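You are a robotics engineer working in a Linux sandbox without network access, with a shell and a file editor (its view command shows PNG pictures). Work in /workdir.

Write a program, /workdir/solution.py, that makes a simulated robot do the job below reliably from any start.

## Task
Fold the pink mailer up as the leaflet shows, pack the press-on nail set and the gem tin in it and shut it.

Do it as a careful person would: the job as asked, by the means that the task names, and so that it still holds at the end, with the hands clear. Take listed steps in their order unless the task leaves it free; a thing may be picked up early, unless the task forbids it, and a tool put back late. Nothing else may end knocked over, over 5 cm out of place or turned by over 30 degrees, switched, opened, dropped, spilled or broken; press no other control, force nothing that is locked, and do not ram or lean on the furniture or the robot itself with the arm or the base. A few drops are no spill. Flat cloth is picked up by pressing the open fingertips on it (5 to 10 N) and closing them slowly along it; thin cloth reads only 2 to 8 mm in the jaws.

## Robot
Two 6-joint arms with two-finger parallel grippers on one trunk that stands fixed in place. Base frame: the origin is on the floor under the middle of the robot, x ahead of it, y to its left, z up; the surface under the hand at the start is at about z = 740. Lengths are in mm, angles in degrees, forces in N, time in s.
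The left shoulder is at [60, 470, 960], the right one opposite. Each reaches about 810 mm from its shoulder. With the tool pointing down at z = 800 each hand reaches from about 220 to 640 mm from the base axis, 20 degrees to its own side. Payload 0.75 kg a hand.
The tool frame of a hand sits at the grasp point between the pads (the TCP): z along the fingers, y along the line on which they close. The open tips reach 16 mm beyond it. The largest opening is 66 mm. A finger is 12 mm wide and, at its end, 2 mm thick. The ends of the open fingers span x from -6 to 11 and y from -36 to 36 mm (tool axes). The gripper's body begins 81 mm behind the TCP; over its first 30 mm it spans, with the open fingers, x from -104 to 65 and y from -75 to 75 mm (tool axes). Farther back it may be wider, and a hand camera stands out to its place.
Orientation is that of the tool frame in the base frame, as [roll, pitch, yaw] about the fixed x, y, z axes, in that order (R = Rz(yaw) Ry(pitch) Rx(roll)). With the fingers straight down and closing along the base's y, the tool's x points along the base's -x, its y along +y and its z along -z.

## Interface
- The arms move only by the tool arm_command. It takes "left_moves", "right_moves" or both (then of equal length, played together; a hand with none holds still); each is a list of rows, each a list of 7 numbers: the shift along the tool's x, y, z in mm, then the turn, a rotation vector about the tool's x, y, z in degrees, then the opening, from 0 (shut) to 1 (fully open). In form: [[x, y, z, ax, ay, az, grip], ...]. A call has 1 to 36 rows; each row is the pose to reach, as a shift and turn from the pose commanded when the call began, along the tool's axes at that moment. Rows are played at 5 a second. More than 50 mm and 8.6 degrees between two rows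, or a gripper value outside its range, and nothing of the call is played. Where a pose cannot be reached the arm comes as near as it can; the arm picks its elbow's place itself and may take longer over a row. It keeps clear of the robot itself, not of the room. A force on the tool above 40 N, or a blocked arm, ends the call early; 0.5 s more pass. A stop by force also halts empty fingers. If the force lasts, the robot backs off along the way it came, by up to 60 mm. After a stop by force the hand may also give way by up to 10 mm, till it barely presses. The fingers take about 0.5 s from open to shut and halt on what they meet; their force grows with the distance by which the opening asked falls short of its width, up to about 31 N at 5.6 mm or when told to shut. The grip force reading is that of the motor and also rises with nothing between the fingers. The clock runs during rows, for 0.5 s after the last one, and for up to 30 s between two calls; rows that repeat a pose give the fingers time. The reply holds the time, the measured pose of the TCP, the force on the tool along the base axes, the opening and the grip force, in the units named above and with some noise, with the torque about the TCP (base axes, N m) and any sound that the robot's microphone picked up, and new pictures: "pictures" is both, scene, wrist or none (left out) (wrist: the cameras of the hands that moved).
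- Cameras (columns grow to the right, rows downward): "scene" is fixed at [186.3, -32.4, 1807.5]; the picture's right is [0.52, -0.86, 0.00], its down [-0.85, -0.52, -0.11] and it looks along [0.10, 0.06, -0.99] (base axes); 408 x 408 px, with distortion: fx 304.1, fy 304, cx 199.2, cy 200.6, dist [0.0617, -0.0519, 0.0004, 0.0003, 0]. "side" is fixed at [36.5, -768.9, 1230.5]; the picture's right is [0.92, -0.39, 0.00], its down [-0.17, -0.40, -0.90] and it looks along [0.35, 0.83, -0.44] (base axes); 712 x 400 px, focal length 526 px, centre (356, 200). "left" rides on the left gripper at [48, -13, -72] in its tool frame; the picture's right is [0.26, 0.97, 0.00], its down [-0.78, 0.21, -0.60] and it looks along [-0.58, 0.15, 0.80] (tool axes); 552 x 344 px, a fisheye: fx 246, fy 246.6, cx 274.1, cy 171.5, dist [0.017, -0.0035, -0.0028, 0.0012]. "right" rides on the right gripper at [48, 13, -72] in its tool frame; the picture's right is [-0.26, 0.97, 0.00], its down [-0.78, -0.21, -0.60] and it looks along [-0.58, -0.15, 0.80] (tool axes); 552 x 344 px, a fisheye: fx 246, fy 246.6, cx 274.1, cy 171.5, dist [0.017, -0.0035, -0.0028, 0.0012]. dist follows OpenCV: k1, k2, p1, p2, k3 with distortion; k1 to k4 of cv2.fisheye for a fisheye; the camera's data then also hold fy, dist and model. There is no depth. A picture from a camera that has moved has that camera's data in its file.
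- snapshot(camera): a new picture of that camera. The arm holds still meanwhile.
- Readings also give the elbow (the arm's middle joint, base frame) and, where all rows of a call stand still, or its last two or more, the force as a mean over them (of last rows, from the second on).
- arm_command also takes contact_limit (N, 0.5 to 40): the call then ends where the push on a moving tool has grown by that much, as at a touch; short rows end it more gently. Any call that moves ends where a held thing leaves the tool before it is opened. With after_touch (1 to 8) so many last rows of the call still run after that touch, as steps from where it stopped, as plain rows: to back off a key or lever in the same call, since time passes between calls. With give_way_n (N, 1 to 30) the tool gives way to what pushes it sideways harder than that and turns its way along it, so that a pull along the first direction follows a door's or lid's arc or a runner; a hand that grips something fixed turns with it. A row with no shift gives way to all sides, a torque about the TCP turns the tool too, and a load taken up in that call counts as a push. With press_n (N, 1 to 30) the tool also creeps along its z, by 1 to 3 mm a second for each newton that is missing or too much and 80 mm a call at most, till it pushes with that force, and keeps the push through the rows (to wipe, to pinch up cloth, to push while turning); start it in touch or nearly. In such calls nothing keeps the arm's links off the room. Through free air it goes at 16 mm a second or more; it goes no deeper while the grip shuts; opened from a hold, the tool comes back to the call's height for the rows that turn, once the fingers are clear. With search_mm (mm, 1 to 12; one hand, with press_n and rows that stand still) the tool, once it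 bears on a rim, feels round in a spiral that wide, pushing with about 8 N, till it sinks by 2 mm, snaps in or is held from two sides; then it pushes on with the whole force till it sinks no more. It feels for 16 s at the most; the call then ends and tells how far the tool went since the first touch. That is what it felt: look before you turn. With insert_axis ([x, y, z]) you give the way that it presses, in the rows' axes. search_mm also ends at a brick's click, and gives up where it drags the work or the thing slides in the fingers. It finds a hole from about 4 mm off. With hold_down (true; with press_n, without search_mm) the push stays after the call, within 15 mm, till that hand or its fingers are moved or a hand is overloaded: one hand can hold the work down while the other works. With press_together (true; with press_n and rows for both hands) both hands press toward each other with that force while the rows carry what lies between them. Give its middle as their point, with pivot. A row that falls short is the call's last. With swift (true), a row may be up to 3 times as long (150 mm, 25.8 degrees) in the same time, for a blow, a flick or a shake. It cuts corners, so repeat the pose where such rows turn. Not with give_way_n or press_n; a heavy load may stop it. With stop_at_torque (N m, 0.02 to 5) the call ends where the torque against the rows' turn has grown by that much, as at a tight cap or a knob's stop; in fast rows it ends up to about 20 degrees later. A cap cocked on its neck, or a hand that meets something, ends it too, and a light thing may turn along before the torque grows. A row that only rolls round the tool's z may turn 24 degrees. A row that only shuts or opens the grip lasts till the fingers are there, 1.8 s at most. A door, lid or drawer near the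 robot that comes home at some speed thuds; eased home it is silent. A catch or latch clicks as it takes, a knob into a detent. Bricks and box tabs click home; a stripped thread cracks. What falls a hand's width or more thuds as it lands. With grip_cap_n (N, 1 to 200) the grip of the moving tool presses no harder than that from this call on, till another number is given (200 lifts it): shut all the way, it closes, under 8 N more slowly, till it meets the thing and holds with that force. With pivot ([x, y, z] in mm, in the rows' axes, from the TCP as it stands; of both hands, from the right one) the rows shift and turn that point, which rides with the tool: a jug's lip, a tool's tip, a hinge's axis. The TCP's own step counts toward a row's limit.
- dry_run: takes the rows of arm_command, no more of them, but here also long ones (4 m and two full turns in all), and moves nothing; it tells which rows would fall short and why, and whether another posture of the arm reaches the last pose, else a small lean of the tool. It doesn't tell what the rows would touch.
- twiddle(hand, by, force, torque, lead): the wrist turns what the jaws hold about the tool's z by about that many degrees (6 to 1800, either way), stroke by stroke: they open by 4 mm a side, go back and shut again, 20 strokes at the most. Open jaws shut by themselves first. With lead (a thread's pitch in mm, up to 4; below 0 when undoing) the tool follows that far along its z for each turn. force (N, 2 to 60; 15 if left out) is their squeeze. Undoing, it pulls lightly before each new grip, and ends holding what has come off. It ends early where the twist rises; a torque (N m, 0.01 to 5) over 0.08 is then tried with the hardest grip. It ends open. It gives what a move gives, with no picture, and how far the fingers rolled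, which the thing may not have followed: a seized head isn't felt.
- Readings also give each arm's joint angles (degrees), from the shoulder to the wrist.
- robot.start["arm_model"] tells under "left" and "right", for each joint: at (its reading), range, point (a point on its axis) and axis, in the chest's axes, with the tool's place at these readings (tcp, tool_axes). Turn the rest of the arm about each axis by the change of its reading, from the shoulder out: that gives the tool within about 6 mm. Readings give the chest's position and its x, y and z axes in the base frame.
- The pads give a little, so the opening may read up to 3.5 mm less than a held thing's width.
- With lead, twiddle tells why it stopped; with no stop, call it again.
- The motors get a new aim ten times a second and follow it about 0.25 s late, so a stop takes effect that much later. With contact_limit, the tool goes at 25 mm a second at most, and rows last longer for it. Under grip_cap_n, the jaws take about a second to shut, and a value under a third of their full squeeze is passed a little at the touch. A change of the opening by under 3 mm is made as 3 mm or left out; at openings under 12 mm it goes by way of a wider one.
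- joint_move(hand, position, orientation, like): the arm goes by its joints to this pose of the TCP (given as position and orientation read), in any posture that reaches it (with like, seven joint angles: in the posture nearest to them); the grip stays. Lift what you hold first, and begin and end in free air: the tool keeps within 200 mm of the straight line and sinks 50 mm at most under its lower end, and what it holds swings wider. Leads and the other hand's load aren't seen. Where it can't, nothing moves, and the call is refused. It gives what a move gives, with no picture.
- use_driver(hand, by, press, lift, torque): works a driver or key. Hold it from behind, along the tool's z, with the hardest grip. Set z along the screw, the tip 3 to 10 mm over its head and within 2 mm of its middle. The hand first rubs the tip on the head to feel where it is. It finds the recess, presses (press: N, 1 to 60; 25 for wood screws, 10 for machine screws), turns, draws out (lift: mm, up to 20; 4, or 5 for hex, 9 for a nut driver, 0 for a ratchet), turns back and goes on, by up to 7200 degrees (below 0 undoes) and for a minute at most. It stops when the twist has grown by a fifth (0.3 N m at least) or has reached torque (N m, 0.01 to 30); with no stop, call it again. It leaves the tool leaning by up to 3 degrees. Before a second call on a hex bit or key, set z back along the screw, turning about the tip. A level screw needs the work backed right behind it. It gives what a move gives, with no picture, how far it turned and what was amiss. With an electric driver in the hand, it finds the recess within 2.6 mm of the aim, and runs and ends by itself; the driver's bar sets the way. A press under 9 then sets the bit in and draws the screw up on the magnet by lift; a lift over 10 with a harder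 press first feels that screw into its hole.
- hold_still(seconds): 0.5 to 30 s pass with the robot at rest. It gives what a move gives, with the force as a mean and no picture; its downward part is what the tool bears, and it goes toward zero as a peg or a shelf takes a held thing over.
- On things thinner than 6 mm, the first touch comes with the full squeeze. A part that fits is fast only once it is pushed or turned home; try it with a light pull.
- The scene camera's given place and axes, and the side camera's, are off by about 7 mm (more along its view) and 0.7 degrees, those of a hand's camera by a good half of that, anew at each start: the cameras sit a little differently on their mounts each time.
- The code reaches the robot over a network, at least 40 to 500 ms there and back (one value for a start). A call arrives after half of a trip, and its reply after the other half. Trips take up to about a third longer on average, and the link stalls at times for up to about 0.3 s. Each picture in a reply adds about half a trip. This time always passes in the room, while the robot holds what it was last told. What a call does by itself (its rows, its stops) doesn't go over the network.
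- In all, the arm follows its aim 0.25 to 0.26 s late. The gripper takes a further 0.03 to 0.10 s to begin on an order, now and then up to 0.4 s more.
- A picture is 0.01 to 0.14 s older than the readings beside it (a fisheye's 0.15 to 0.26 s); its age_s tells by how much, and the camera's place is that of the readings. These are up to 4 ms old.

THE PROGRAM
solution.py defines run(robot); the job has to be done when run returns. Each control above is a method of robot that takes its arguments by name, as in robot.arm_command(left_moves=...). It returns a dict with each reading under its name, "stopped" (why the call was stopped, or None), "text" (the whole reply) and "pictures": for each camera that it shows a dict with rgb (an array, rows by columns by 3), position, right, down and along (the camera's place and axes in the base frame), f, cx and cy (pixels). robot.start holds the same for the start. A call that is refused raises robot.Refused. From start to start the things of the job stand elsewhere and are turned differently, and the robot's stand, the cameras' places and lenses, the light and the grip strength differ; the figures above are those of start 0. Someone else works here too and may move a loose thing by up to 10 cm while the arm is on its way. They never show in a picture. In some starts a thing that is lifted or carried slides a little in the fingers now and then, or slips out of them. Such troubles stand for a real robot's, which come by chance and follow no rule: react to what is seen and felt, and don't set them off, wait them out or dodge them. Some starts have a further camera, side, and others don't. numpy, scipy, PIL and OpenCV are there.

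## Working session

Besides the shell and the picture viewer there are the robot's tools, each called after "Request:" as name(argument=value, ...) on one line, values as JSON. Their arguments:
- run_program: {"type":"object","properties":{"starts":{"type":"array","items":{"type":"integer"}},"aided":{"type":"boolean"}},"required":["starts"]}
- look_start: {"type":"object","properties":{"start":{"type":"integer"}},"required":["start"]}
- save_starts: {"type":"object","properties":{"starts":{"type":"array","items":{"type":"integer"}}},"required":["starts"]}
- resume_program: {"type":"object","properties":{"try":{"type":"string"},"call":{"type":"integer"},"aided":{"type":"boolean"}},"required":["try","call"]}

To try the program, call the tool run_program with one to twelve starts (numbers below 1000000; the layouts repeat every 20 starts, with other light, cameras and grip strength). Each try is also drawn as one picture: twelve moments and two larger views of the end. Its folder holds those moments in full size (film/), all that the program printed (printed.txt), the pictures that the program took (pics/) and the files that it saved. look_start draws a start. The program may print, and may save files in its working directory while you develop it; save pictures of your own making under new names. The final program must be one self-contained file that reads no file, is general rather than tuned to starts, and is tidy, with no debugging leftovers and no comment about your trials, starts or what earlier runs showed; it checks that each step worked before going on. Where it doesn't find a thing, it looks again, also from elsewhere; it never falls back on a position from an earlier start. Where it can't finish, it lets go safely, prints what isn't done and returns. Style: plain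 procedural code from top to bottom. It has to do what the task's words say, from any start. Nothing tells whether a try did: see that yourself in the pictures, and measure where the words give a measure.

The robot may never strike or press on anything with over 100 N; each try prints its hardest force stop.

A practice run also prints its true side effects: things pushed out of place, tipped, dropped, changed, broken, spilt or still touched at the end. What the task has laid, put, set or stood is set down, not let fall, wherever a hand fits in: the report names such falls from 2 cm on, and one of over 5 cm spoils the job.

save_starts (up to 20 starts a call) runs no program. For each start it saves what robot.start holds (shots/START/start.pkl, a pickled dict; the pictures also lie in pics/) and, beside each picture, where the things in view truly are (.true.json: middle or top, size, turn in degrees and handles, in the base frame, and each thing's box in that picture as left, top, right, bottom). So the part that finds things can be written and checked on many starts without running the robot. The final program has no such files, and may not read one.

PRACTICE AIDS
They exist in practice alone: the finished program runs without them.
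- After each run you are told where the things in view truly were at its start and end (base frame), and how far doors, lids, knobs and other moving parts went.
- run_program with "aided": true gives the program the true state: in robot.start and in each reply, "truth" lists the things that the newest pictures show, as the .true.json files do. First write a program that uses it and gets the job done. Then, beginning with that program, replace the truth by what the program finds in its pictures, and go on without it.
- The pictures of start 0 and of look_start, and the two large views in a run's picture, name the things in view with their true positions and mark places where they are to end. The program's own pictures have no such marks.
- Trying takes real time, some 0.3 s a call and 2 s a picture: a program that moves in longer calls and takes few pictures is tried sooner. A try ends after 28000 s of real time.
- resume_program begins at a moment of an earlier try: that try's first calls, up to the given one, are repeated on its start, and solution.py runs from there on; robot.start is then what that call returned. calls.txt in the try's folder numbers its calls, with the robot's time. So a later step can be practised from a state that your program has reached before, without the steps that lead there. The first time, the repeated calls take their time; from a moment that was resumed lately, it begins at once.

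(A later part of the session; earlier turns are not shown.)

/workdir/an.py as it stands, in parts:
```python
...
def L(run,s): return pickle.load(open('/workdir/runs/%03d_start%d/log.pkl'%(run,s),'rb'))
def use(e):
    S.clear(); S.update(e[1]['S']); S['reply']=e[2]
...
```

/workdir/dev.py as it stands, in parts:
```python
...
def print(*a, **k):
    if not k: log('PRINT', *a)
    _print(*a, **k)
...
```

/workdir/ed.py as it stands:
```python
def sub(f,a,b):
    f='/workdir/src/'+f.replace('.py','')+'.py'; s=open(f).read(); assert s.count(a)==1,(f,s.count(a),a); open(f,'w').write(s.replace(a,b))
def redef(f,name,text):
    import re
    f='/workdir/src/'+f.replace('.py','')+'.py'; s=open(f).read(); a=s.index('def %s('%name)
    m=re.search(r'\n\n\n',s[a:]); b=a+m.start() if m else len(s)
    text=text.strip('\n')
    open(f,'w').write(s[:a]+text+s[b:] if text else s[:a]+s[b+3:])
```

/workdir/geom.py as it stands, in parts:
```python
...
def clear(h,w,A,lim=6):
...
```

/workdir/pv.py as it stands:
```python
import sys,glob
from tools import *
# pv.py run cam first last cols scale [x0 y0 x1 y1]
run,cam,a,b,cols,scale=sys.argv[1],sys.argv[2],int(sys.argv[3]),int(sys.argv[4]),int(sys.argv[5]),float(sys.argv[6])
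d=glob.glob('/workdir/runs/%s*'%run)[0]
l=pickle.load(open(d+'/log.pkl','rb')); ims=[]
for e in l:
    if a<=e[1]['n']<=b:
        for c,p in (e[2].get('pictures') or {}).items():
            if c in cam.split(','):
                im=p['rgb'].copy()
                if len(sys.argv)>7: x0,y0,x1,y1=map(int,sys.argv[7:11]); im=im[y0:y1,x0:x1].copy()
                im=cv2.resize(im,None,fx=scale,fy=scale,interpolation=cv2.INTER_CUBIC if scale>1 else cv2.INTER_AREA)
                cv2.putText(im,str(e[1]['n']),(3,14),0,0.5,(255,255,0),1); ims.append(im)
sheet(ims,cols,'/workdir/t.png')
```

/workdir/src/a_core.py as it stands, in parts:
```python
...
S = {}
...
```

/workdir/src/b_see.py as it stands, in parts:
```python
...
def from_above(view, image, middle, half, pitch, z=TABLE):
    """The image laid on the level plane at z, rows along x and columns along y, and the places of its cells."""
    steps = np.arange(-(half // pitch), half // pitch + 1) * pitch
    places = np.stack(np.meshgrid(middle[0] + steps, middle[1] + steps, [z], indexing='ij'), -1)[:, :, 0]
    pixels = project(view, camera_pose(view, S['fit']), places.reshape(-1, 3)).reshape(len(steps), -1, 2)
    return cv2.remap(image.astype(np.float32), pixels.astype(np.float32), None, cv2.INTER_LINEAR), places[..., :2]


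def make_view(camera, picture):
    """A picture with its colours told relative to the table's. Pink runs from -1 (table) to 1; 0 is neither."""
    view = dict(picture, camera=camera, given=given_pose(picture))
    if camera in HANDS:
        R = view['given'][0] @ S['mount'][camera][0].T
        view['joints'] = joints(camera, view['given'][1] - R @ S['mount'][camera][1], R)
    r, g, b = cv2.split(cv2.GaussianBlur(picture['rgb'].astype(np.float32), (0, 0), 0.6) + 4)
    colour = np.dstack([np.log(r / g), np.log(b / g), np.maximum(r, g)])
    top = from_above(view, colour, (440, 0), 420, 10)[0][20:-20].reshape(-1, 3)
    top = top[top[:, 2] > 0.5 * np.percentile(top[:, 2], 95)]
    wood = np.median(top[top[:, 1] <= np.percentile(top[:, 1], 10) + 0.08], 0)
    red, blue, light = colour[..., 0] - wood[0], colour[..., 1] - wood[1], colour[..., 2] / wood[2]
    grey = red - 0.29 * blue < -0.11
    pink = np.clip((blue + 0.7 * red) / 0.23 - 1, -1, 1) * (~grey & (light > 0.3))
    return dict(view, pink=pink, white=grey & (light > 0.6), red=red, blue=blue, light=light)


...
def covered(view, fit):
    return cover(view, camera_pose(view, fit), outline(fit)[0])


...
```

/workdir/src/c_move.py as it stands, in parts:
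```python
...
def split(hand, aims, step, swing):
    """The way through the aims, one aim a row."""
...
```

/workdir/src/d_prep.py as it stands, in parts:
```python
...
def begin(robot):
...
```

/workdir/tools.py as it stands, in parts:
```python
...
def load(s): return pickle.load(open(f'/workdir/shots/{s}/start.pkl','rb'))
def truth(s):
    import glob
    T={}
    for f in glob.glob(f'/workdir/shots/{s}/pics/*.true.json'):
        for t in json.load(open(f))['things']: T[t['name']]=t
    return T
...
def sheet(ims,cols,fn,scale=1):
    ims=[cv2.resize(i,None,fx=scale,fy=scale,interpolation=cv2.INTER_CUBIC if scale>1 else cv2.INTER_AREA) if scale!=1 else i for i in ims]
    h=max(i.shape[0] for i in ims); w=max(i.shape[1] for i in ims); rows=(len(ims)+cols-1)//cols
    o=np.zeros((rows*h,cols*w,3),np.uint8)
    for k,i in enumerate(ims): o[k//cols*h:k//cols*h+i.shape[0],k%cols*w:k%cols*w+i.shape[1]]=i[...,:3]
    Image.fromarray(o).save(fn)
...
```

View /workdir/t.png

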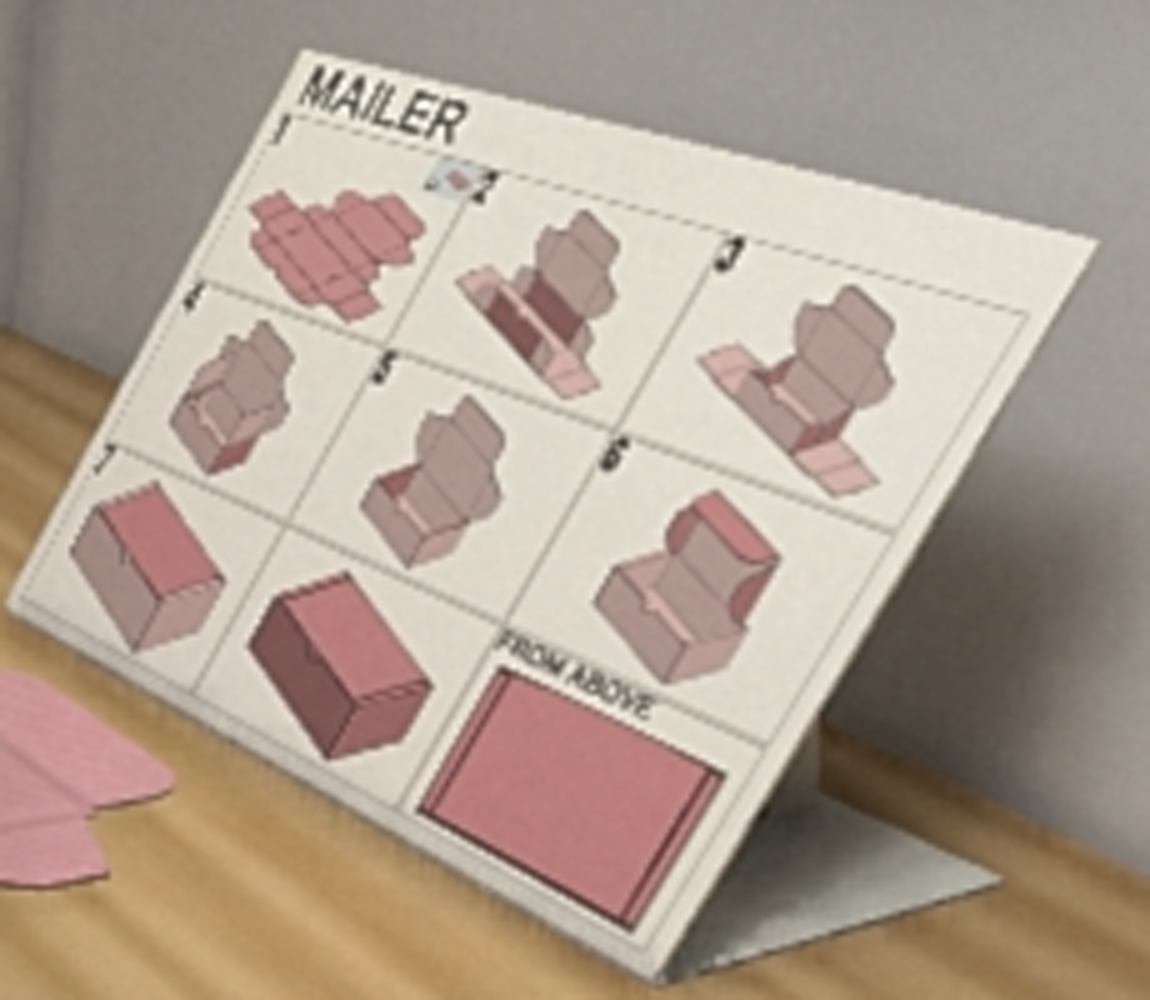

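```bash
cd /workdir && cat an.py && cat fr.py && cat lw && ./lw 109_start32 130 60
```

```text
import pickle, glob, sys, numpy as np
from tools import *
np.set_printoptions(precision=1, suppress=True, linewidth=200)
src=''.join(open(f).read() for f in sorted(glob.glob('/workdir/src/*.py')))
exec(src)
def L(run,s): return pickle.load(open('/workdir/runs/%03d_start%d/log.pkl'%(run,s),'rb'))
def use(e):
    S.clear(); S.update(e[1]['S']); S['reply']=e[2]
def tipnow(h,e):
    use(e); p,R=true_pose(h,joints(h,*read_pose(h)),S['fit']); return p+R@TIPS,R
def show(log,a,b,mailer=False):
    for e in log[a:b+1]:
        if e[0]!='arm_command': print(e[1]['n'],e[0]); continue
        r=e[2]; o='%d t%.0f'%(e[1]['n'],r['time'])
        for h in HANDS:
            p,R=tipnow(h,e); A=S['aim'][h]; MR,Mt=placing(S['fit']) if mailer else (np.eye(3),V(0,0,740))
            o+=' |%s%2d aim%s err%s F%s g%.0f'%(h[0],len(e[1]['kw'].get(h+'_moves',[])),np.round(MR.T@(A['p']-Mt)).astype(int),MR.T@(p-A['p']),np.round(MR.T@r[h+'_force']).astype(int),r[h+'_opening'])
        print(o, r['stopped'] or '')
import pickle,glob,re,sys,numpy as np
for d in sorted(sum((glob.glob('runs/%s_start*'%r) for r in sys.argv[1:]),[])):
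    l=pickle.load(open(d+'/log.pkl','rb')); M={}
    for t,n,_ in pickle.load(open(d+'/marks.pkl','rb')): M.setdefault(t.split()[0]+(t.split()[1][0] if 'side' in t or 'ears' in t else ''),n)
    def ser(name,a,b):
        return [t['now'] for e in l[a:b+1] for t in e[2].get('truth') or [] if t['name']=='pink mailer '+name]
    f1=ser('front wall',M['raise_front'],M['raise_back']); f2=ser('front wall',M['raise_back'],M['drag']); b2=ser('back wall',M['raise_back'],M['drag']); f3=ser('front wall',M['fold_sidel'],M['fold_sidel']+26); l2=ser('lid',M['raise_back'],M['drag'])
    print(d[5:].replace('_start',' '),'front max %.0f rest %.0f n=%d| back max %.0f rest %.0f lid min %.0f| front min %.0f max %.0f rest %.0f| squared %.0f'%(max(f1),f1[-1],M['raise_back']-M['raise_front'],max(b2),b2[-1],min(l2),min(f2),max(f2),f2[-1],f3[-1]))
#!/bin/sh
cut -c1-230 runs/$1*/log.txt | sed -E 's/ (lfe|lbe|rfe|rbe|low|row|liw|riw|rwt)=[0-9\/]+//g; s/ (f|b)=(89|90|91) / /g; s/ (f|b)=(89|90|91) / /g; s/ lwt=(90\/)?9[345]//; s/ [lr]wi=(89|90|91|92)( |$)/ /g; s/ [lr]wi=(89|90|91|92) / /g' | tail -n +${2:-1} | head -${3:-60}
```

```bash
cd /workdir && cut -c1-200 runs/109_start32/log.txt | sed -n '8,48p'; python - <<'E'
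from an import *
for run,s,a,b in ((109,32,183,280),(105,37,0,0)):
    l=L(run,s)
    if not a:
        M={t.split()[0]:n for t,n,_ in pickle.load(open('runs/%d_start%d/marks.pkl'%(run,s),'rb'))[::-1]}; a,b=M['raise_back'],M['fold_side']+26
    o=[]
    for e in l[a:b+1]:
        T={t['name'][12:]:t['now'] for t in e[2].get('truth') or [] if 'now' in t}
        if 'front wall' in T and 'back wall' in T:
            x='%.0f/%.0f/%.0f'%(T['front wall'],T['back wall'],T.get('lid',99))
            if not o or o[-1][1]!=x: o.append((e[1]['n'],x))
    print(s,' '.join('%d:%s'%x for x in o))
E
```

```text
29 item s nail (337 -208 748) e(-0.4 1.5)a-1
31 item r nail (337 -208 748) e(-0.7 2.7)a1
38 item s nail (335 -332 748) e(1.0 0.5)a0
40 item s gem  (346 419 748) e(-1.9 3.1)
44 see slr (368 173 -20)e(-3.1 0.6 0.3) d0.02
51 see slr (382 37 5)e(-3.7 1.2 -0.3) d0.02
58 see slr (388 18 8)e(-3.0 0.6 -0.4) d0.02
62 learn left False
64 learn left False
66 learn left False
69 learn left False
71 learn left False
73 learn left False
75 learn left False
77 learn left False
98 cal (387 19 8)e(-4.3 2.0 -0.3) s(-0.2 -0.3 -0.1 0.6 1.4 13.1) l(0.0 0.0 0.0 0.0 0.0 0.0 0.0 0.0 0.0 0.0 0.0 0.0 0.0 0.0 0.0 0.0 0.0 0.0) r(0.0 0.1 0.1 0.4 -1.4 -0.6 0.0 -0.2 -0.1 -0.3 -0.1 0.8 -0.3
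98 ## start_creases left t=253
103 see sr (387 17 8)e(-4.7 1.5 -0.3) d0.01
114 see sr (388 17 8)e(-5.0 1.6 0.0) f=-0/1 b=16/16 d0.01
120 see sl (386 17 8)e(-4.7 2.4 -0.2) d0.02
130 see sr (392 10 5)e(-4.3 1.8 0.2) f=9/12 b=16/16 d0.01
131 ## raise_front right t=348
136 see sr (392 9 5)e(-4.8 1.3 0.2) d0.01
150 see sr (395 12 8)e(-4.5 1.8 -0.1) f=85/85 lfe=-12/-4 rfe=-3/-4 d0.00
162 see sr (396 12 8)e(-3.2 1.8 0.5) f=86/86 lfe=-3/-8 rfe=-8/-8 d0.01
171 see sr (396 12 9)e(-3.8 2.3 0.1) f=86/86 lfe=-2/-8 rfe=-8/-8 d0.01
182 see sr (398 13 10)e(-3.5 1.6 -0.4) f=87/87 lfe=-4/-12 rfe=-11/-12 d0.01
183 ## raise_back left t=534
188 see sl (397 12 10)e(-4.1 2.3 -0.3) lfe=-2/-12 d0.02
195 see sl (394 12 10)e(-4.6 2.3 -0.5) b=42/41 l=2/4 lfe=-3/-12 d0.01
202 see sl (394 12 9)e(-5.2 2.4 -0.5) lfe=-5/-12 d0.01
214 see sl (393 12 9)e(-5.2 1.9 -1.2) f=60/59 b=101/100 l=-4/5 lfe=-8/-4 lbe=-40/-43 rbe=-30/-43 d0.05
215 ## drag (6, 10, 2) t=624
222 see slr (395 -3 2)e(-2.8 2.2 -0.5) l=-1/5 rfe=-12/-8 d0.01
222 ## fold_ears left t=639
227 see sl (398 15 2)e(-3.7 2.2 -1.5) l=1/4 lfe=-13/-8 rfe=-13/-8 d0.01
237 see sl (395 14 2)e(-6.9 1.5 -1.7) b=88/88 lbe=92/100 rfe=-12/-8 d0.01
245 see sl (396 14 2)e(-6.0 1.1 -2.2) f=61/59 lfe=96/101 lbe=92/100 rfe=-14/-8 rbe=-40/-43 d0.06
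250 see slr (399 16 3)e(-3.8 2.3 -0.5) lbe=93/100 rfe=-13/-8 d0.01
250 ## fold_ears right t=727
255 see sr (400 14 4)e(-4.0 2.3 -0.2) lfe=99/95 lbe=93/100 d0.00
32 183:87/17/99 184:87/16/99 185:86/16/99 186:86/16/-0 189:86/16/99 190:86/16/-0 191:86/91/17 192:86/41/4 197:86/41/99 203:86/41/4 205:86/139/14 206:86/143/13 207:85/146/8 208:82/148/6 209:60/151/13 211:59/100/5 223:59/97/4 224:59/96/4 231:59/88/4 233:59/88/99 234:59/88/4 240:52/88/4 241:50/88/4 242:59/88/99 243:59/88/4 252:60/88/4 258:60/89/4 259:60/73/4 260:60/72/4 261:60/76/99 262:60/76/4 268:66/90/4
37 148:87/16/99 150:86/16/99 151:86/16/-0 154:86/16/99 155:86/16/-0 156:86/89/18 157:86/40/5 162:86/40/99 164:86/39/99 168:86/39/5 170:86/138/11 171:86/142/16 172:85/145/11 173:85/147/6 174:82/149/5 175:49/160/2 176:70/98/5 188:70/95/5 196:70/80/5 198:70/80/99 199:70/80/5 205:71/86/5 207:71/86/99 208:71/86/5 224:71/74/5 225:71/72/5 226:71/74/99 227:71/74/5 233:78/85/5 234:78/86/5 250:87/86/5
```

```bash
cd /workdir && cut -c1-260 runs/109_start32/log.txt | sed -n '1,8p'; for d in runs/105_* runs/109_*; do echo $d $(grep -c 'learn left False' $d/log.txt) $(grep -c 'learn right False' $d/log.txt) $(grep -c 'learn scene False' $d/log.txt); done; python pv.py 109_start32 left,right 60 97 4 0.7
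```

```text
0 ## lay_out  t=0
4 learn left False
6 learn left False
8 learn left False
10 learn left False
12 learn left False
26 cal (368 172 -20)e(-3.1 0.2 0.3) s(-0.3 -0.2 -0.1 0.1 0.8 10.6) l(0.0 0.0 0.0 0.0 0.0 0.0 0.0 0.0 0.0 0.0 0.0 0.0 0.0 0.0 0.0 0.0 0.0 0.0) r(-0.0 0.1 0.1 0.6 -0.7 -1.1 0.0 -0.3 -0.1 -0.3 -0.2 -0.5 -0.5 -0.1 0.4 1.3 -0.0 -2.4)
29 item s nail (337 -208 748) e(-0.4 1.5)a-1
runs/105_start16 0 0 0
runs/105_start20 0 0 0
runs/105_start22 1 0 0
runs/105_start24 0 0 0
runs/105_start25 10 0 0
runs/105_start28 0 0 0
runs/105_start33 0 0 0
runs/105_start37 0 0 0
runs/109_start21 0 0 0
runs/109_start23 0 0 0
runs/109_start26 0 0 0
runs/109_start27 0 0 0
runs/109_start29 0 0 0
runs/109_start30 0 0 0
runs/109_start31 3 1 0
runs/109_start32 13 0 0
runs/109_start34 0 0 0
runs/109_start35 0 0 0
runs/109_start42 0 0 0
runs/109_start56 6 0 0
```

View /workdir/t.png

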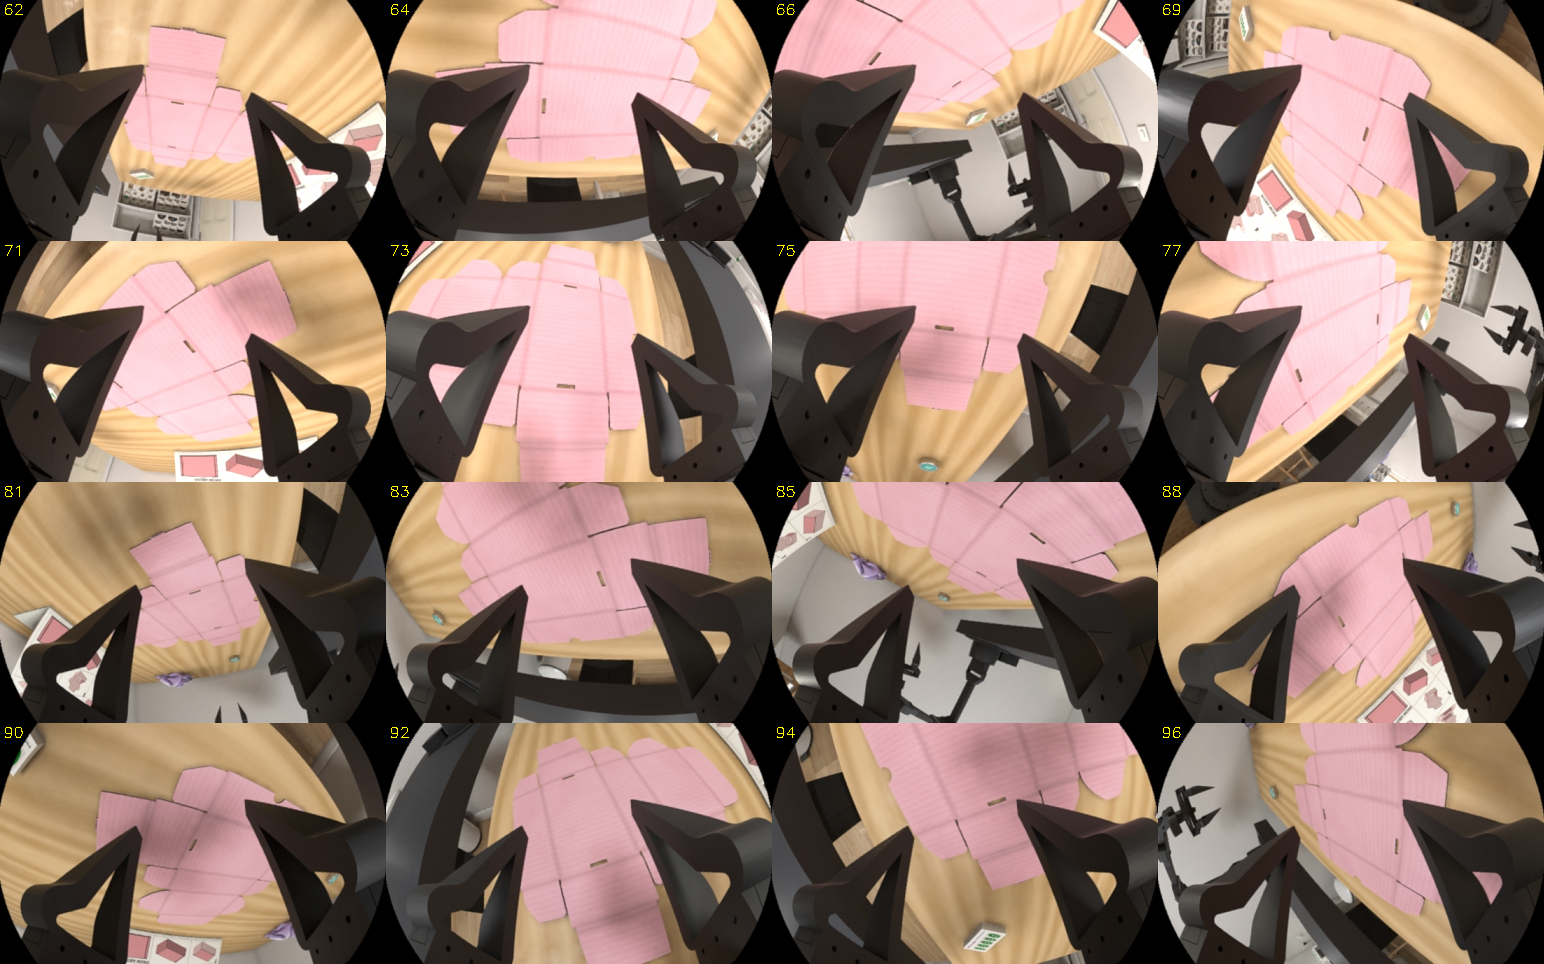

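```bash
cd /workdir && cat > q2.py <<'E'
from an import *
from PIL import Image
ims=[]
for run,s,ns in ((109,32,(62,64,73,75)),(105,25,(4,6,8,10)),(109,56,(4,6,8,10))):
    l=L(run,s)
    for n in ns:
        e=l[n]; use(e)
        if not e[2].get('pictures'): continue
        c,p=list(e[2]['pictures'].items())[0]
        v=make_view(c,p); cov=covered(v,S['fit'])>0
        cov=cv2.erode(cov.astype(np.uint8),np.ones((15,15)))>0
        m=cov&(v['light']>0.5)
        rgb=p['rgb']
        top=from_above(v,rgb,(440,0),420,10)[0][20:-20].reshape(-1,3); top=top[top.max(1)>120]; w=top[top[:,2]/top[:,1]<np.percentile(top[:,2]/top[:,1],20)]
        print(s,n,c,'card',np.median(rgb[m],0),np.percentile(rgb[m],95,axis=0),'wood',np.median(w,0),'red %.2f blue %.2f'%(np.median(v['red'][m]),np.median(v['blue'][m])),'pinkshare %.2f'%(v['pink'][m]>0.3).mean(),'sat %.2f'%(rgb[m][:,0]>=250).mean())
        ims.append(np.hstack([rgb,np.dstack([(v['pink']*127+128).astype(np.uint8)]*3)]))
sheet([cv2.resize(i,None,fx=.55,fy=.55,interpolation=cv2.INTER_AREA) for i in ims],2,'/workdir/t.png')
E
python q2.py; cat ev.py; cat evs.py; ls ds | head -30; ls ds | wc -l
```

```text
32 62 left card [255. 201. 207.] [255. 212. 218.] wood [226.8 181.1 125. ] red 0.03 blue 0.35 pinkshare 0.82 sat 0.93
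32 64 left card [255. 209. 215.] [255. 221. 228.] wood [213.7 170.3 117.5] red -0.01 blue 0.36 pinkshare 0.44 sat 0.94
32 73 left card [255. 203. 209.] [255. 214. 221.] wood [244.3 196.6 139.2] red 0.03 blue 0.33 pinkshare 0.89 sat 0.87
32 75 left card [254. 196. 202.] [255. 206. 213.] wood [203.7 161.6 108.6] red 0.04 blue 0.38 pinkshare 0.89 sat 0.73
25 4 left card [253. 199. 201.] [255. 208. 211.] wood [204.7 167.9 113.7] red 0.06 blue 0.36 pinkshare 1.00 sat 0.79
25 6 left card [255. 222. 225.] [255. 232. 236.] wood [233.  191.7 130.5] red -0.04 blue 0.36 pinkshare 0.11 sat 0.97
25 8 left card [255. 201. 204.] [255. 210. 213.] wood [198.8 163.  109.6] red 0.04 blue 0.37 pinkshare 0.98 sat 0.89
25 10 left card [255. 210. 212.] [255. 221. 224.] wood [218.8 179.5 120.6] red 0.01 blue 0.36 pinkshare 0.63 sat 0.96
56 4 left card [253. 186. 186.] [255. 194. 194.] wood [212.1 163.5 107.7] red 0.06 blue 0.36 pinkshare 0.98 sat 0.68
56 6 left card [255. 210. 210.] [255. 220. 220.] wood [227.1 175.1 115.6] red -0.05 blue 0.37 pinkshare 0.23 sat 0.98
56 8 left card [255. 193. 193.] [255. 203. 204.] wood [204.3 157.2 102.1] red 0.03 blue 0.38 pinkshare 0.81 sat 0.89
56 10 left card [255. 191. 190.] [255. 200. 200.] wood [213.4 164.8 107.7] red 0.04 blue 0.38 pinkshare 0.93 sat 0.91
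# ev.py srcdir tag [filter-substring-of-expected] : re-measure all captured looks
import pickle,glob,sys,copy,numpy as np
from multiprocessing import Pool
g={}; exec(''.join(open(f).read() for f in sorted(glob.glob(sys.argv[1]+'/*.py'))),g); S=g['S']
TN={'front':'front wall','back':'back wall','lid':'lid','tuck':'tuck flap'}
def true(T,n):
    if 'hem' in n:
        a=[T.get('pink mailer '+n.replace('hem',k)) for k in('wall top','inner wall')]
        return np.mean([t['now'] for t in a]) if all(a) else None
    t=T.get('pink mailer '+TN.get(n,n.replace('wing','lid wing'))); return t and t['now']
def one(f):
    out=[]
    for d in pickle.load(open(f,'rb')):
        if not d['expected'] or len(sys.argv)>3 and not any(w in n for n in d['expected'] for w in sys.argv[3].split(',')): continue
        S.clear(); S.update(copy.deepcopy(d['S']))
        for n in S['bent']:
            t=true(d['T'],n)
            if n not in d['expected'] and t is not None and abs(S['fit'][n]-t)>30: S['fit'][n]=t
        ex={k:v for k,v in d['expected'].items()}
        ok=g['measure']([g['make_view'](c,p) for c,p in d['pics']],ex)
        out.append((f[3:-4],d['n'],''.join(c[0] for c,_ in d['pics']),ok,{n:(e,S['fit'].get(n,0),true(d['T'],n)) for n,e in ex.items()}))
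    return out
if __name__=='__main__':
    r=sum(Pool(2).map(one,sorted(glob.glob('ds/*.pkl')),1),[])
    pickle.dump(r,open('ev_%s.pkl'%sys.argv[2],'wb'))
import pickle,sys,re,collections,numpy as np
r=pickle.load(open('ev_%s.pkl'%sys.argv[1],'rb')); G=collections.defaultdict(list)
for run,n,c,ok,d in r:
    if not ok: print('LOST',run,n)
    for k,(e,m,t) in d.items():
        if t is None: continue
        key=(re.sub('left |right ','',k),int(e) if isinstance(e,int) else 'x','/'.join(sorted(re.sub('left |right ','',x)[:7] for x in d if x!=k))[:24])
        G[key].append((m-t,m,t,run.replace('_start','_'),n))
for k,v in sorted(G.items(),key=str):
    e=np.array([x[0] for x in v]); t=np.array([x[2] for x in v])
    print(k,len(v),'true %.0f..%.0f'%(t.min(),t.max()),'err %.0f/%.0f/%.0f'%tuple(np.percentile(e,(5,50,95))),*['%s@%d:%.0f/%.0f'%(x[3],x[4],x[1],x[2]) for x in v if abs(x[0])>16][:4], '(%d)'%np.sum(abs(e)>16))
098_start1.pkl
098_start16.pkl
098_start17.pkl
098_start18.pkl
098_start19.pkl
098_start3.pkl
098_start6.pkl
098_start7.pkl
105_start16.pkl
105_start20.pkl
105_start22.pkl
105_start24.pkl
105_start25.pkl
105_start28.pkl
105_start33.pkl
105_start37.pkl
16
```

View /workdir/t.png

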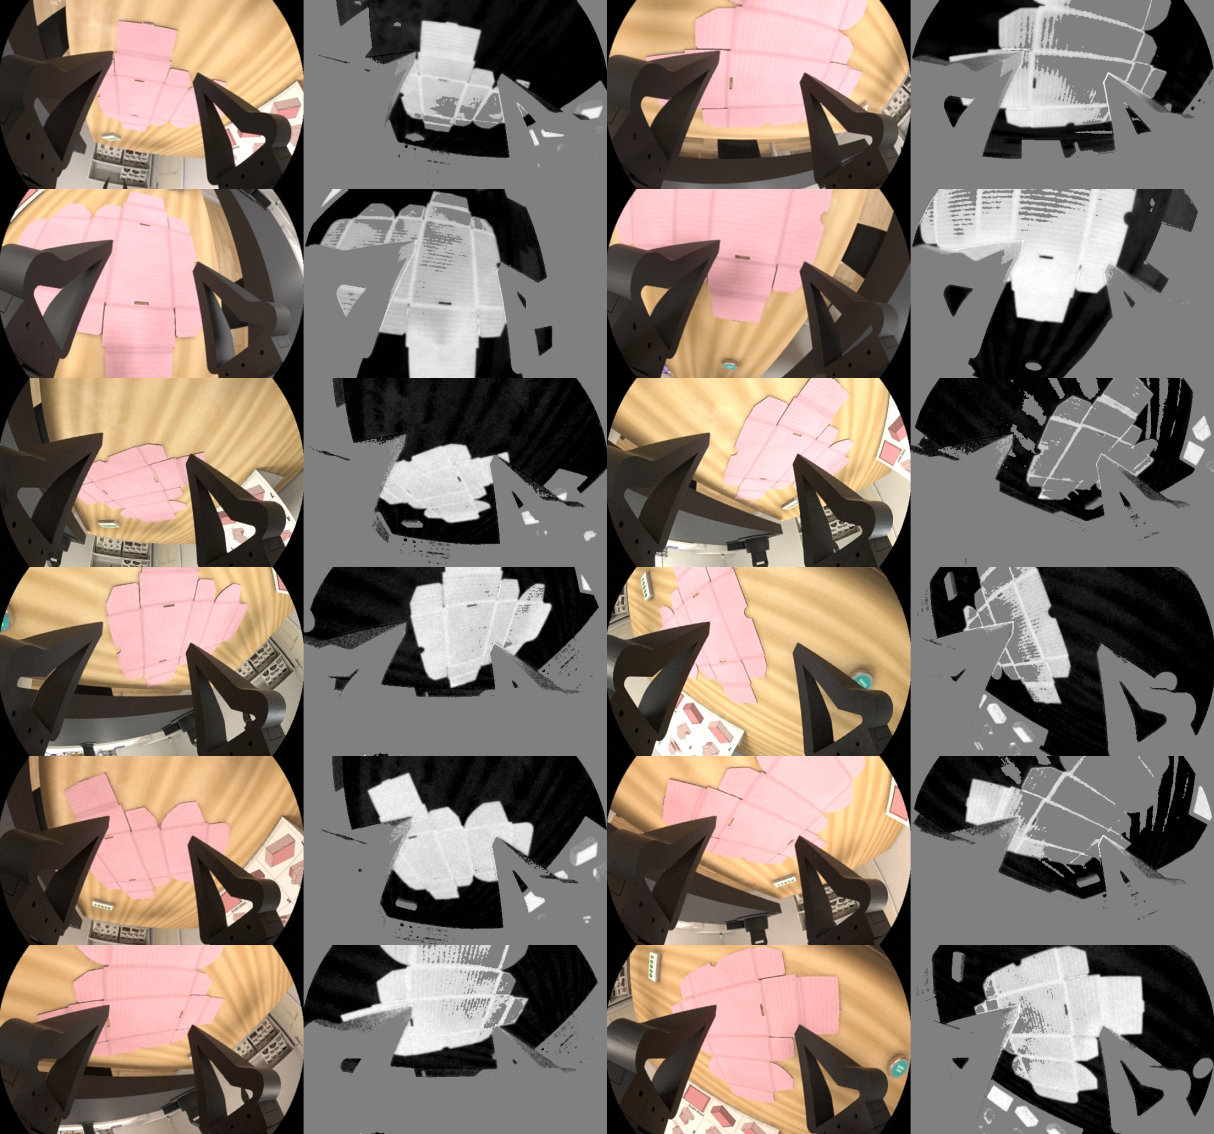

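Request:
save_starts(starts=[200,201,202,203,204,205,206,207,208,209,210,211,212,213,214,215,216,217,218,219])

```text
shots/200: start.pkl, pics/000_scene.true.json, pics/000_right.true.json, pics/000_left.true.json, pics/000_side.true.json
shots/201: start.pkl, pics/000_scene.true.json, pics/000_right.true.json, pics/000_left.true.json, pics/000_side.true.json
shots/202: start.pkl, pics/000_scene.true.json, pics/000_right.true.json, pics/000_left.true.json, pics/000_side.true.json
shots/203: start.pkl, pics/000_scene.true.json, pics/000_right.true.json, pics/000_left.true.json, pics/000_side.true.json
shots/204: start.pkl, pics/000_scene.true.json, pics/000_right.true.json, pics/000_left.true.json, pics/000_side.true.json
shots/205: start.pkl, pics/000_scene.true.json, pics/000_right.true.json, pics/000_left.true.json, pics/000_side.true.json
shots/206: start.pkl, pics/000_scene.true.json, pics/000_right.true.json, pics/000_left.true.json, pics/000_side.true.json
shots/207: start.pkl, pics/000_scene.true.json, pics/000_right.true.json, pics/000_left.true.json, pics/000_side.true.json
shots/208: start.pkl, pics/000_scene.true.json, pics/000_right.true.json, pics/000_left.true.json, pics/000_side.true.json
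shots/209: start.pkl, pics/000_scene.true.json, pics/000_right.true.json, pics/000_left.true.json, pics/000_side.true.json
shots/210: start.pkl, pics/000_scene.true.json, pics/000_right.true.json, pics/000_left.true.json, pics/000_side.true.json
shots/211: start.pkl, pics/000_scene.true.json, pics/000_right.true.json, pics/000_left.true.json, pics/000_side.true.json
shots/212: start.pkl, pics/000_scene.true.json, pics/000_right.true.json, pics/000_left.true.json, pics/000_side.true.json
shots/213: start.pkl, pics/000_scene.true.json, pics/000_right.true.json, pics/000_left.true.json, pics/000_side.true.json
shots/214: start.pkl, pics/000_scene.true.json, pics/000_right.true.json, pics/000_left.true.json, pics/000_side.true.json
shots/215: start.pkl, pics/000_scene.true.json, pics/000_right.true.json, pics/000_left.true.json, pics/000_side.true.json
shots/216: start.pkl, pics/000_scene.true.json, pics/000_right.true.json, pics/000_left.true.json, pics/000_side.true.json
shots/217: start.pkl, pics/000_scene.true.json, pics/000_right.true.json, pics/000_left.true.json, pics/000_side.true.json
shots/218: start.pkl, pics/000_scene.true.json, pics/000_right.true.json, pics/000_left.true.json, pics/000_side.true.json
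shots/219: start.pkl, pics/000_scene.true.json, pics/000_right.true.json, pics/000_left.true.json, pics/000_side.true.json
```

```bash
cd /workdir && cat cap.py; cat ev2.py; cat tools.py | head -40
```

```text
# replay logged runs with the code that made them; capture every measure() call
import pickle,glob,sys,copy
import numpy as np
def capture(rundir,srcdir):
    log=pickle.load(open(rundir+'/log.pkl','rb'))
    g={}; exec(''.join(open(f).read() for f in sorted(glob.glob(srcdir+'/*.py'))),g)
    S=g['S']; out=[]; st={'i':0,'T':{}}
    class Fake:
        start=log[0][2]
        class Refused(Exception): pass
        def __getattr__(s,name):
            def f(**kw):
                st['i']+=1; e=log[st['i']]; assert e[0]==name,(st['i'],e[0],name)
                for t in e[2].get('truth') or []: st['T'][t['name']]=t
                return e[2]
            return f
    inner=g['measure']
    def measure(views,expected):
        i=st['i']; before=copy.deepcopy({k:v for k,v in S.items() if k not in('robot','reply')})
        out.append(dict(n=i,S=before,expected=dict(expected),pics=[(v['camera'],log[i-len(views)+1+k][2]['pictures'][v['camera']]) for k,v in enumerate(views)],T=copy.deepcopy(st['T'])))
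        if i+1<len(log) and log[i+1][0]=='arm_command':
            nx=log[i+1][1]['S']
            r=inner(views,expected)
            return r
        return inner(views,expected)
    g['measure']=measure
    try: g['run'](Fake())
    except Exception as ex: print(rundir,'ended',repr(ex)[:80])
    pickle.dump(out,open('ds/'+rundir.split('/')[-1]+'.pkl','wb')); print(rundir,len(out),flush=True)
for d in sorted(glob.glob('runs/%s_start*'%sys.argv[1])): capture(d,sys.argv[2])
# would the checks notice a failed fold?  use the pictures of the look before
import sys; sys.argv=['x','src','t']
from ev import *
def two(f):
    out=[]; D=pickle.load(open(f,'rb'))
    for a,d in zip(D,D[1:]):
        ex=d['expected']; key=None
        for n,e in ex.items():
            if (('ear' in n and e==96) or (n=='tuck' and e==62) or ('wing' in n and e==86) or (n=='lid' and e in(44,90)) or ('outer' in n and e in (34,90) and isinstance(e,int) and len(d['pics'])==2)): key=n; break
        if key and len(a['pics'])==len(d['pics']) and a['pics'][-1][0]==d['pics'][-1][0]:
            S.clear(); S.update(copy.deepcopy(d['S']))
            ok=g['measure']([g['make_view'](c,p) for c,p in a['pics']],dict(ex))
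            out.append(('fail '+key.replace('left ','').replace('right ','')+str(ex[key]),f[3:-4],d['n'],ok,S['fit'][key],true(a['T'],key)))
        o=[n for n,e in ex.items() if 'outer' in n and e==90]
        if o and len(d['pics'])==3:
            h=o[0].split()[0]; S.clear(); S.update(copy.deepcopy(d['S']))
            ok=g['measure']([g['make_view'](c,p) for c,p in d['pics']],{**ex,h+' front ear':90,h+' back ear':90})
            for w in('front','back'): out.append(('stray '+w,f[3:-4],d['n'],ok,S['fit'][h+' '+w+' ear'],true(d['T'],h+' '+w+' ear')))
    return out
if __name__=='__main__':
    r=sum(Pool(2).map(two,sorted(glob.glob('ds/*.pkl')),1),[])
    for k in sorted({x[0] for x in r}):
        v=[x for x in r if x[0]==k]; print(k,len(v),'lost',sum(not x[3] for x in v),' '.join('%.0f/%.0f'%(x[4],x[5] or 0) for x in sorted(v,key=lambda x:-abs(x[4]-(x[5] or 0)))[:10]))
import pickle, json, numpy as np, cv2
from PIL import Image
def load(s): return pickle.load(open(f'/workdir/shots/{s}/start.pkl','rb'))
def truth(s):
    import glob
    T={}
    for f in glob.glob(f'/workdir/shots/{s}/pics/*.true.json'):
        for t in json.load(open(f))['things']: T[t['name']]=t
    return T
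def project(p, X):
    X=np.asarray(X,float); R=np.array([p['right'],p['down'],p['along']]); q=(X-np.array(p['position']))@R.T
    fx=p['f']; fy=p.get('fy',fx); m=p.get('model')
    if m=='fisheye':
        r=np.hypot(q[...,0],q[...,1]); th=np.arctan2(r,q[...,2]); k=p['dist']; t2=th*th
        s=th*(1+t2*(k[0]+t2*(k[1]+t2*(k[2]+t2*k[3]))))/np.maximum(r,1e-9)
        x,y=q[...,0]*s,q[...,1]*s
    else:
        x,y=q[...,0]/q[...,2],q[...,1]/q[...,2]
        if m=='radial':
            k1,k2,p1,p2,k3=p['dist']; r2=x*x+y*y; g=1+r2*(k1+r2*(k2+r2*k3))
            x,y=x*g+2*p1*x*y+p2*(r2+2*x*x), y*g+p1*(r2+2*y*y)+2*p2*x*y
    return np.stack([fx*x+p['cx'],fy*y+p['cy']],-1)
def rays(p,uv):
    uv=np.asarray(uv,float); fx=p['f']; fy=p.get('fy',fx); m=p.get('model')
    x=(uv[...,0]-p['cx'])/fx; y=(uv[...,1]-p['cy'])/fy
    if m=='fisheye':
        d=np.hypot(x,y); th=d.copy(); k=p['dist']
        for _ in range(8): t2=th*th; th=d/(1+t2*(k[0]+t2*(k[1]+t2*(k[2]+t2*k[3]))))
        s=np.sin(th)/np.maximum(d,1e-9); v=np.stack([x*s,y*s,np.cos(th)],-1)
    else:
        if m=='radial':
            k1,k2,p1,p2,k3=p['dist']; x0,y0=x,y
            for _ in range(8):
                r2=x*x+y*y; g=1+r2*(k1+r2*(k2+r2*k3))
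                x,y=(x0-2*p1*x*y-p2*(r2+2*x*x))/g,(y0-p1*(r2+2*y*y)-2*p2*x*y)/g
        v=np.stack([x,y,np.ones_like(x)],-1); v/=np.linalg.norm(v,axis=-1,keepdims=True)
    return v@np.array([p['right'],p['down'],p['along']])
def onplane(p,uv,z=740):
    d=rays(p,uv); o=np.array(p['position']); return o+d*((z-o[2])/d[...,2])[...,None]
def rect(p,xr,yr,z=742,res=1.0,M=None):
```

```bash
cd /workdir && cat > q3.py <<'E'
# colour statistics per start and camera
from an import *
rows=[]
for s in [*range(20),*range(200,220)]:
    d=load(s); T=truth(s); m=T['pink mailer']
    class R: start=d
    S.clear(); begin(R); S['fit'].update(x=m['centre'][0],y=m['centre'][1],yaw=m['yaw']+90)
    for c in ('scene','left','right'):
        p=d['pictures'][c]; v=make_view(c,p)
        cov=cv2.erode((covered(v,S['fit'])>0).astype(np.uint8),np.ones((9,9) if c=='scene' else (21,21)))>0
        k=cov&(v['light']>0.55)&(v['blue']>0.2)
        if k.sum()<200: continue
        rgb=p['rgb'].astype(float); u=k&(rgb[...,0]<250)
        rows.append((s,c,*np.median(rgb[k],0),(rgb[k][:,0]>=252).mean(),np.median(v['red'][u]) if u.any() else np.nan,np.median(v['blue'][k]),(v['pink'][k]>0.3).mean()))
rows.sort(key=lambda r:r[3])
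for r in rows[:5]+rows[-14:]: print('%d %s rgb %.0f %.0f %.0f clip %.2f red %.2f blue %.2f pink %.2f'%r)
for c in ('scene','left','right'):
    a=np.array([r[2:] for r in rows if r[1]==c]); np.set_printoptions(precision=2); print(c,len(a)); print(np.nanpercentile(a,(0,10,50,90,100),axis=0))
E
python q3.py
```

```text
16 scene rgb 188 117 105 clip 0.00 red 0.12 blue 0.37 pink 1.00
6 left rgb 169 118 118 clip 0.00 red 0.12 blue 0.37 pink 1.00
206 scene rgb 168 118 115 clip 0.00 red 0.11 blue 0.38 pink 1.00
219 left rgb 157 118 126 clip 0.00 red 0.11 blue 0.37 pink 1.00
216 scene rgb 173 122 125 clip 0.00 red 0.11 blue 0.37 pink 1.00
213 right rgb 236 171 183 clip 0.00 red 0.10 blue 0.37 pink 1.00
4 right rgb 229 172 177 clip 0.00 red 0.08 blue 0.37 pink 1.00
18 left rgb 242 174 177 clip 0.02 red 0.10 blue 0.38 pink 1.00
203 left rgb 232 174 186 clip 0.01 red 0.11 blue 0.37 pink 1.00
6 right rgb 238 175 178 clip 0.05 red 0.11 blue 0.37 pink 1.00
205 left rgb 231 177 176 clip 0.00 red 0.06 blue 0.38 pink 1.00
215 scene rgb 246 178 176 clip 0.16 red 0.09 blue 0.36 pink 1.00
11 right rgb 238 182 192 clip 0.00 red 0.06 blue 0.37 pink 0.99
8 left rgb 255 188 180 clip 0.92 red 0.06 blue 0.38 pink 0.48
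11 left rgb 248 189 196 clip 0.18 red 0.07 blue 0.36 pink 1.00
11 scene rgb 255 190 196 clip 0.81 red 0.09 blue 0.35 pink 1.00
215 right rgb 254 194 200 clip 0.75 red 0.08 blue 0.37 pink 0.99
215 left rgb 255 211 221 clip 0.91 red 0.06 blue 0.37 pink 0.58
211 left rgb 255 213 228 clip 0.90 red 0.09 blue 0.37 pink 0.46
scene 40
[[168.   117.   105.     0.     0.09   0.34   0.99]
 [173.9  126.6  125.9    0.     0.1    0.36   0.99]
 [195.5  144.   149.5    0.     0.11   0.37   1.  ]
 [221.3  162.1  162.5    0.     0.12   0.37   1.  ]
 [255.   190.   196.     0.81   0.12   0.39   1.  ]]
left 40
[[157.   118.   118.     0.     0.06   0.35   0.46]
 [174.5  129.   131.9    0.     0.09   0.36   0.99]
 [210.   153.5  157.     0.     0.1    0.38   1.  ]
 [242.6  178.1  180.6    0.03   0.11   0.39   1.  ]
 [255.   213.   228.     0.92   0.12   0.39   1.  ]]
right 40
[[176.   124.   118.     0.     0.06   0.36   0.68]
 [184.8  135.9  139.7    0.     0.08   0.37   0.99]
 [210.5  154.5  155.     0.     0.1    0.38   1.  ]
 [236.2  171.1  178.     0.     0.11   0.39   1.  ]
 [255.   194.   200.     0.88   0.11   0.4    1.  ]]
```

```bash
cd /workdir && python - <<'E'
from ed import *
sub('b_see',"""    wood = np.median(top[top[:, 1] <= np.percentile(top[:, 1], 10) + 0.08], 0)
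    red, blue, light = colour[..., 0] - wood[0], colour[..., 1] - wood[1], colour[..., 2] / wood[2]
""","""    top = top[top[:, 1] <= np.percentile(top[:, 1], 10) + 0.08]
    wood = np.median(top[top[:, 2] <= max(252, np.percentile(top[:, 2], 15))], 0)
    red, blue, light = colour[..., 0] - wood[0], colour[..., 1] - wood[1], colour[..., 2] / wood[2]

    # where glare cuts off the red, all that is not white is table or card, whose red goes with their blue
    red = np.where((r > 252) & (red > -0.14), np.maximum(red, 0.28 * blue), red)
""")
E
python q2.py; python q3.py | head -20
```

```text
32 62 left card [255. 201. 207.] [255. 212. 218.] wood [226.8 181.1 125. ] red 0.10 blue 0.36 pinkshare 1.00 sat 0.93
32 64 left card [255. 209. 215.] [255. 221. 228.] wood [213.7 170.3 117.5] red 0.10 blue 0.37 pinkshare 0.99 sat 0.94
32 73 left card [255. 203. 209.] [255. 214. 221.] wood [244.3 196.6 139.2] red 0.10 blue 0.35 pinkshare 0.98 sat 0.87
32 75 left card [254. 196. 202.] [255. 206. 213.] wood [203.7 161.6 108.6] red 0.11 blue 0.38 pinkshare 0.99 sat 0.73
25 4 left card [253. 199. 201.] [255. 208. 211.] wood [204.7 167.9 113.7] red 0.10 blue 0.36 pinkshare 1.00 sat 0.79
25 6 left card [255. 222. 225.] [255. 232. 236.] wood [233.  191.7 130.5] red 0.11 blue 0.38 pinkshare 0.99 sat 0.97
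25 8 left card [255. 201. 204.] [255. 210. 213.] wood [198.8 163.  109.6] red 0.10 blue 0.37 pinkshare 1.00 sat 0.89
25 10 left card [255. 210. 212.] [255. 221. 224.] wood [218.8 179.5 120.6] red 0.11 blue 0.38 pinkshare 0.99 sat 0.96
56 4 left card [253. 186. 186.] [255. 194. 194.] wood [212.1 163.5 107.7] red 0.10 blue 0.36 pinkshare 0.98 sat 0.68
56 6 left card [255. 210. 210.] [255. 220. 220.] wood [227.1 175.1 115.6] red 0.11 blue 0.39 pinkshare 1.00 sat 0.98
56 8 left card [255. 193. 193.] [255. 203. 204.] wood [204.3 157.2 102.1] red 0.11 blue 0.38 pinkshare 1.00 sat 0.89
56 10 left card [255. 191. 190.] [255. 200. 200.] wood [213.4 164.8 107.7] red 0.11 blue 0.38 pinkshare 1.00 sat 0.91
16 scene rgb 188 117 105 clip 0.00 red 0.12 blue 0.37 pink 1.00
6 left rgb 169 118 118 clip 0.00 red 0.12 blue 0.37 pink 1.00
206 scene rgb 168 118 115 clip 0.00 red 0.11 blue 0.38 pink 1.00
219 left rgb 157 118 126 clip 0.00 red 0.11 blue 0.37 pink 1.00
216 scene rgb 173 122 125 clip 0.00 red 0.11 blue 0.37 pink 1.00
213 right rgb 236 171 183 clip 0.00 red 0.10 blue 0.37 pink 1.00
4 right rgb 229 172 177 clip 0.00 red 0.08 blue 0.37 pink 1.00
18 left rgb 242 174 177 clip 0.02 red 0.10 blue 0.38 pink 1.00
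203 left rgb 232 174 186 clip 0.01 red 0.11 blue 0.37 pink 1.00
6 right rgb 238 175 178 clip 0.05 red 0.11 blue 0.37 pink 1.00
205 left rgb 231 177 176 clip 0.00 red 0.06 blue 0.38 pink 1.00
215 scene rgb 246 178 176 clip 0.16 red 0.10 blue 0.36 pink 1.00
11 right rgb 238 182 192 clip 0.00 red 0.06 blue 0.37 pink 0.99
8 left rgb 255 188 180 clip 0.92 red 0.06 blue 0.39 pink 0.98
11 left rgb 248 189 196 clip 0.18 red 0.08 blue 0.36 pink 1.00
11 scene rgb 255 190 196 clip 0.81 red 0.10 blue 0.35 pink 1.00
215 right rgb 254 194 200 clip 0.75 red 0.09 blue 0.37 pink 0.99
215 left rgb 255 211 221 clip 0.91 red 0.06 blue 0.38 pink 0.99
211 left rgb 255 213 228 clip 0.90 red 0.10 blue 0.38 pink 0.99
scene 40
```

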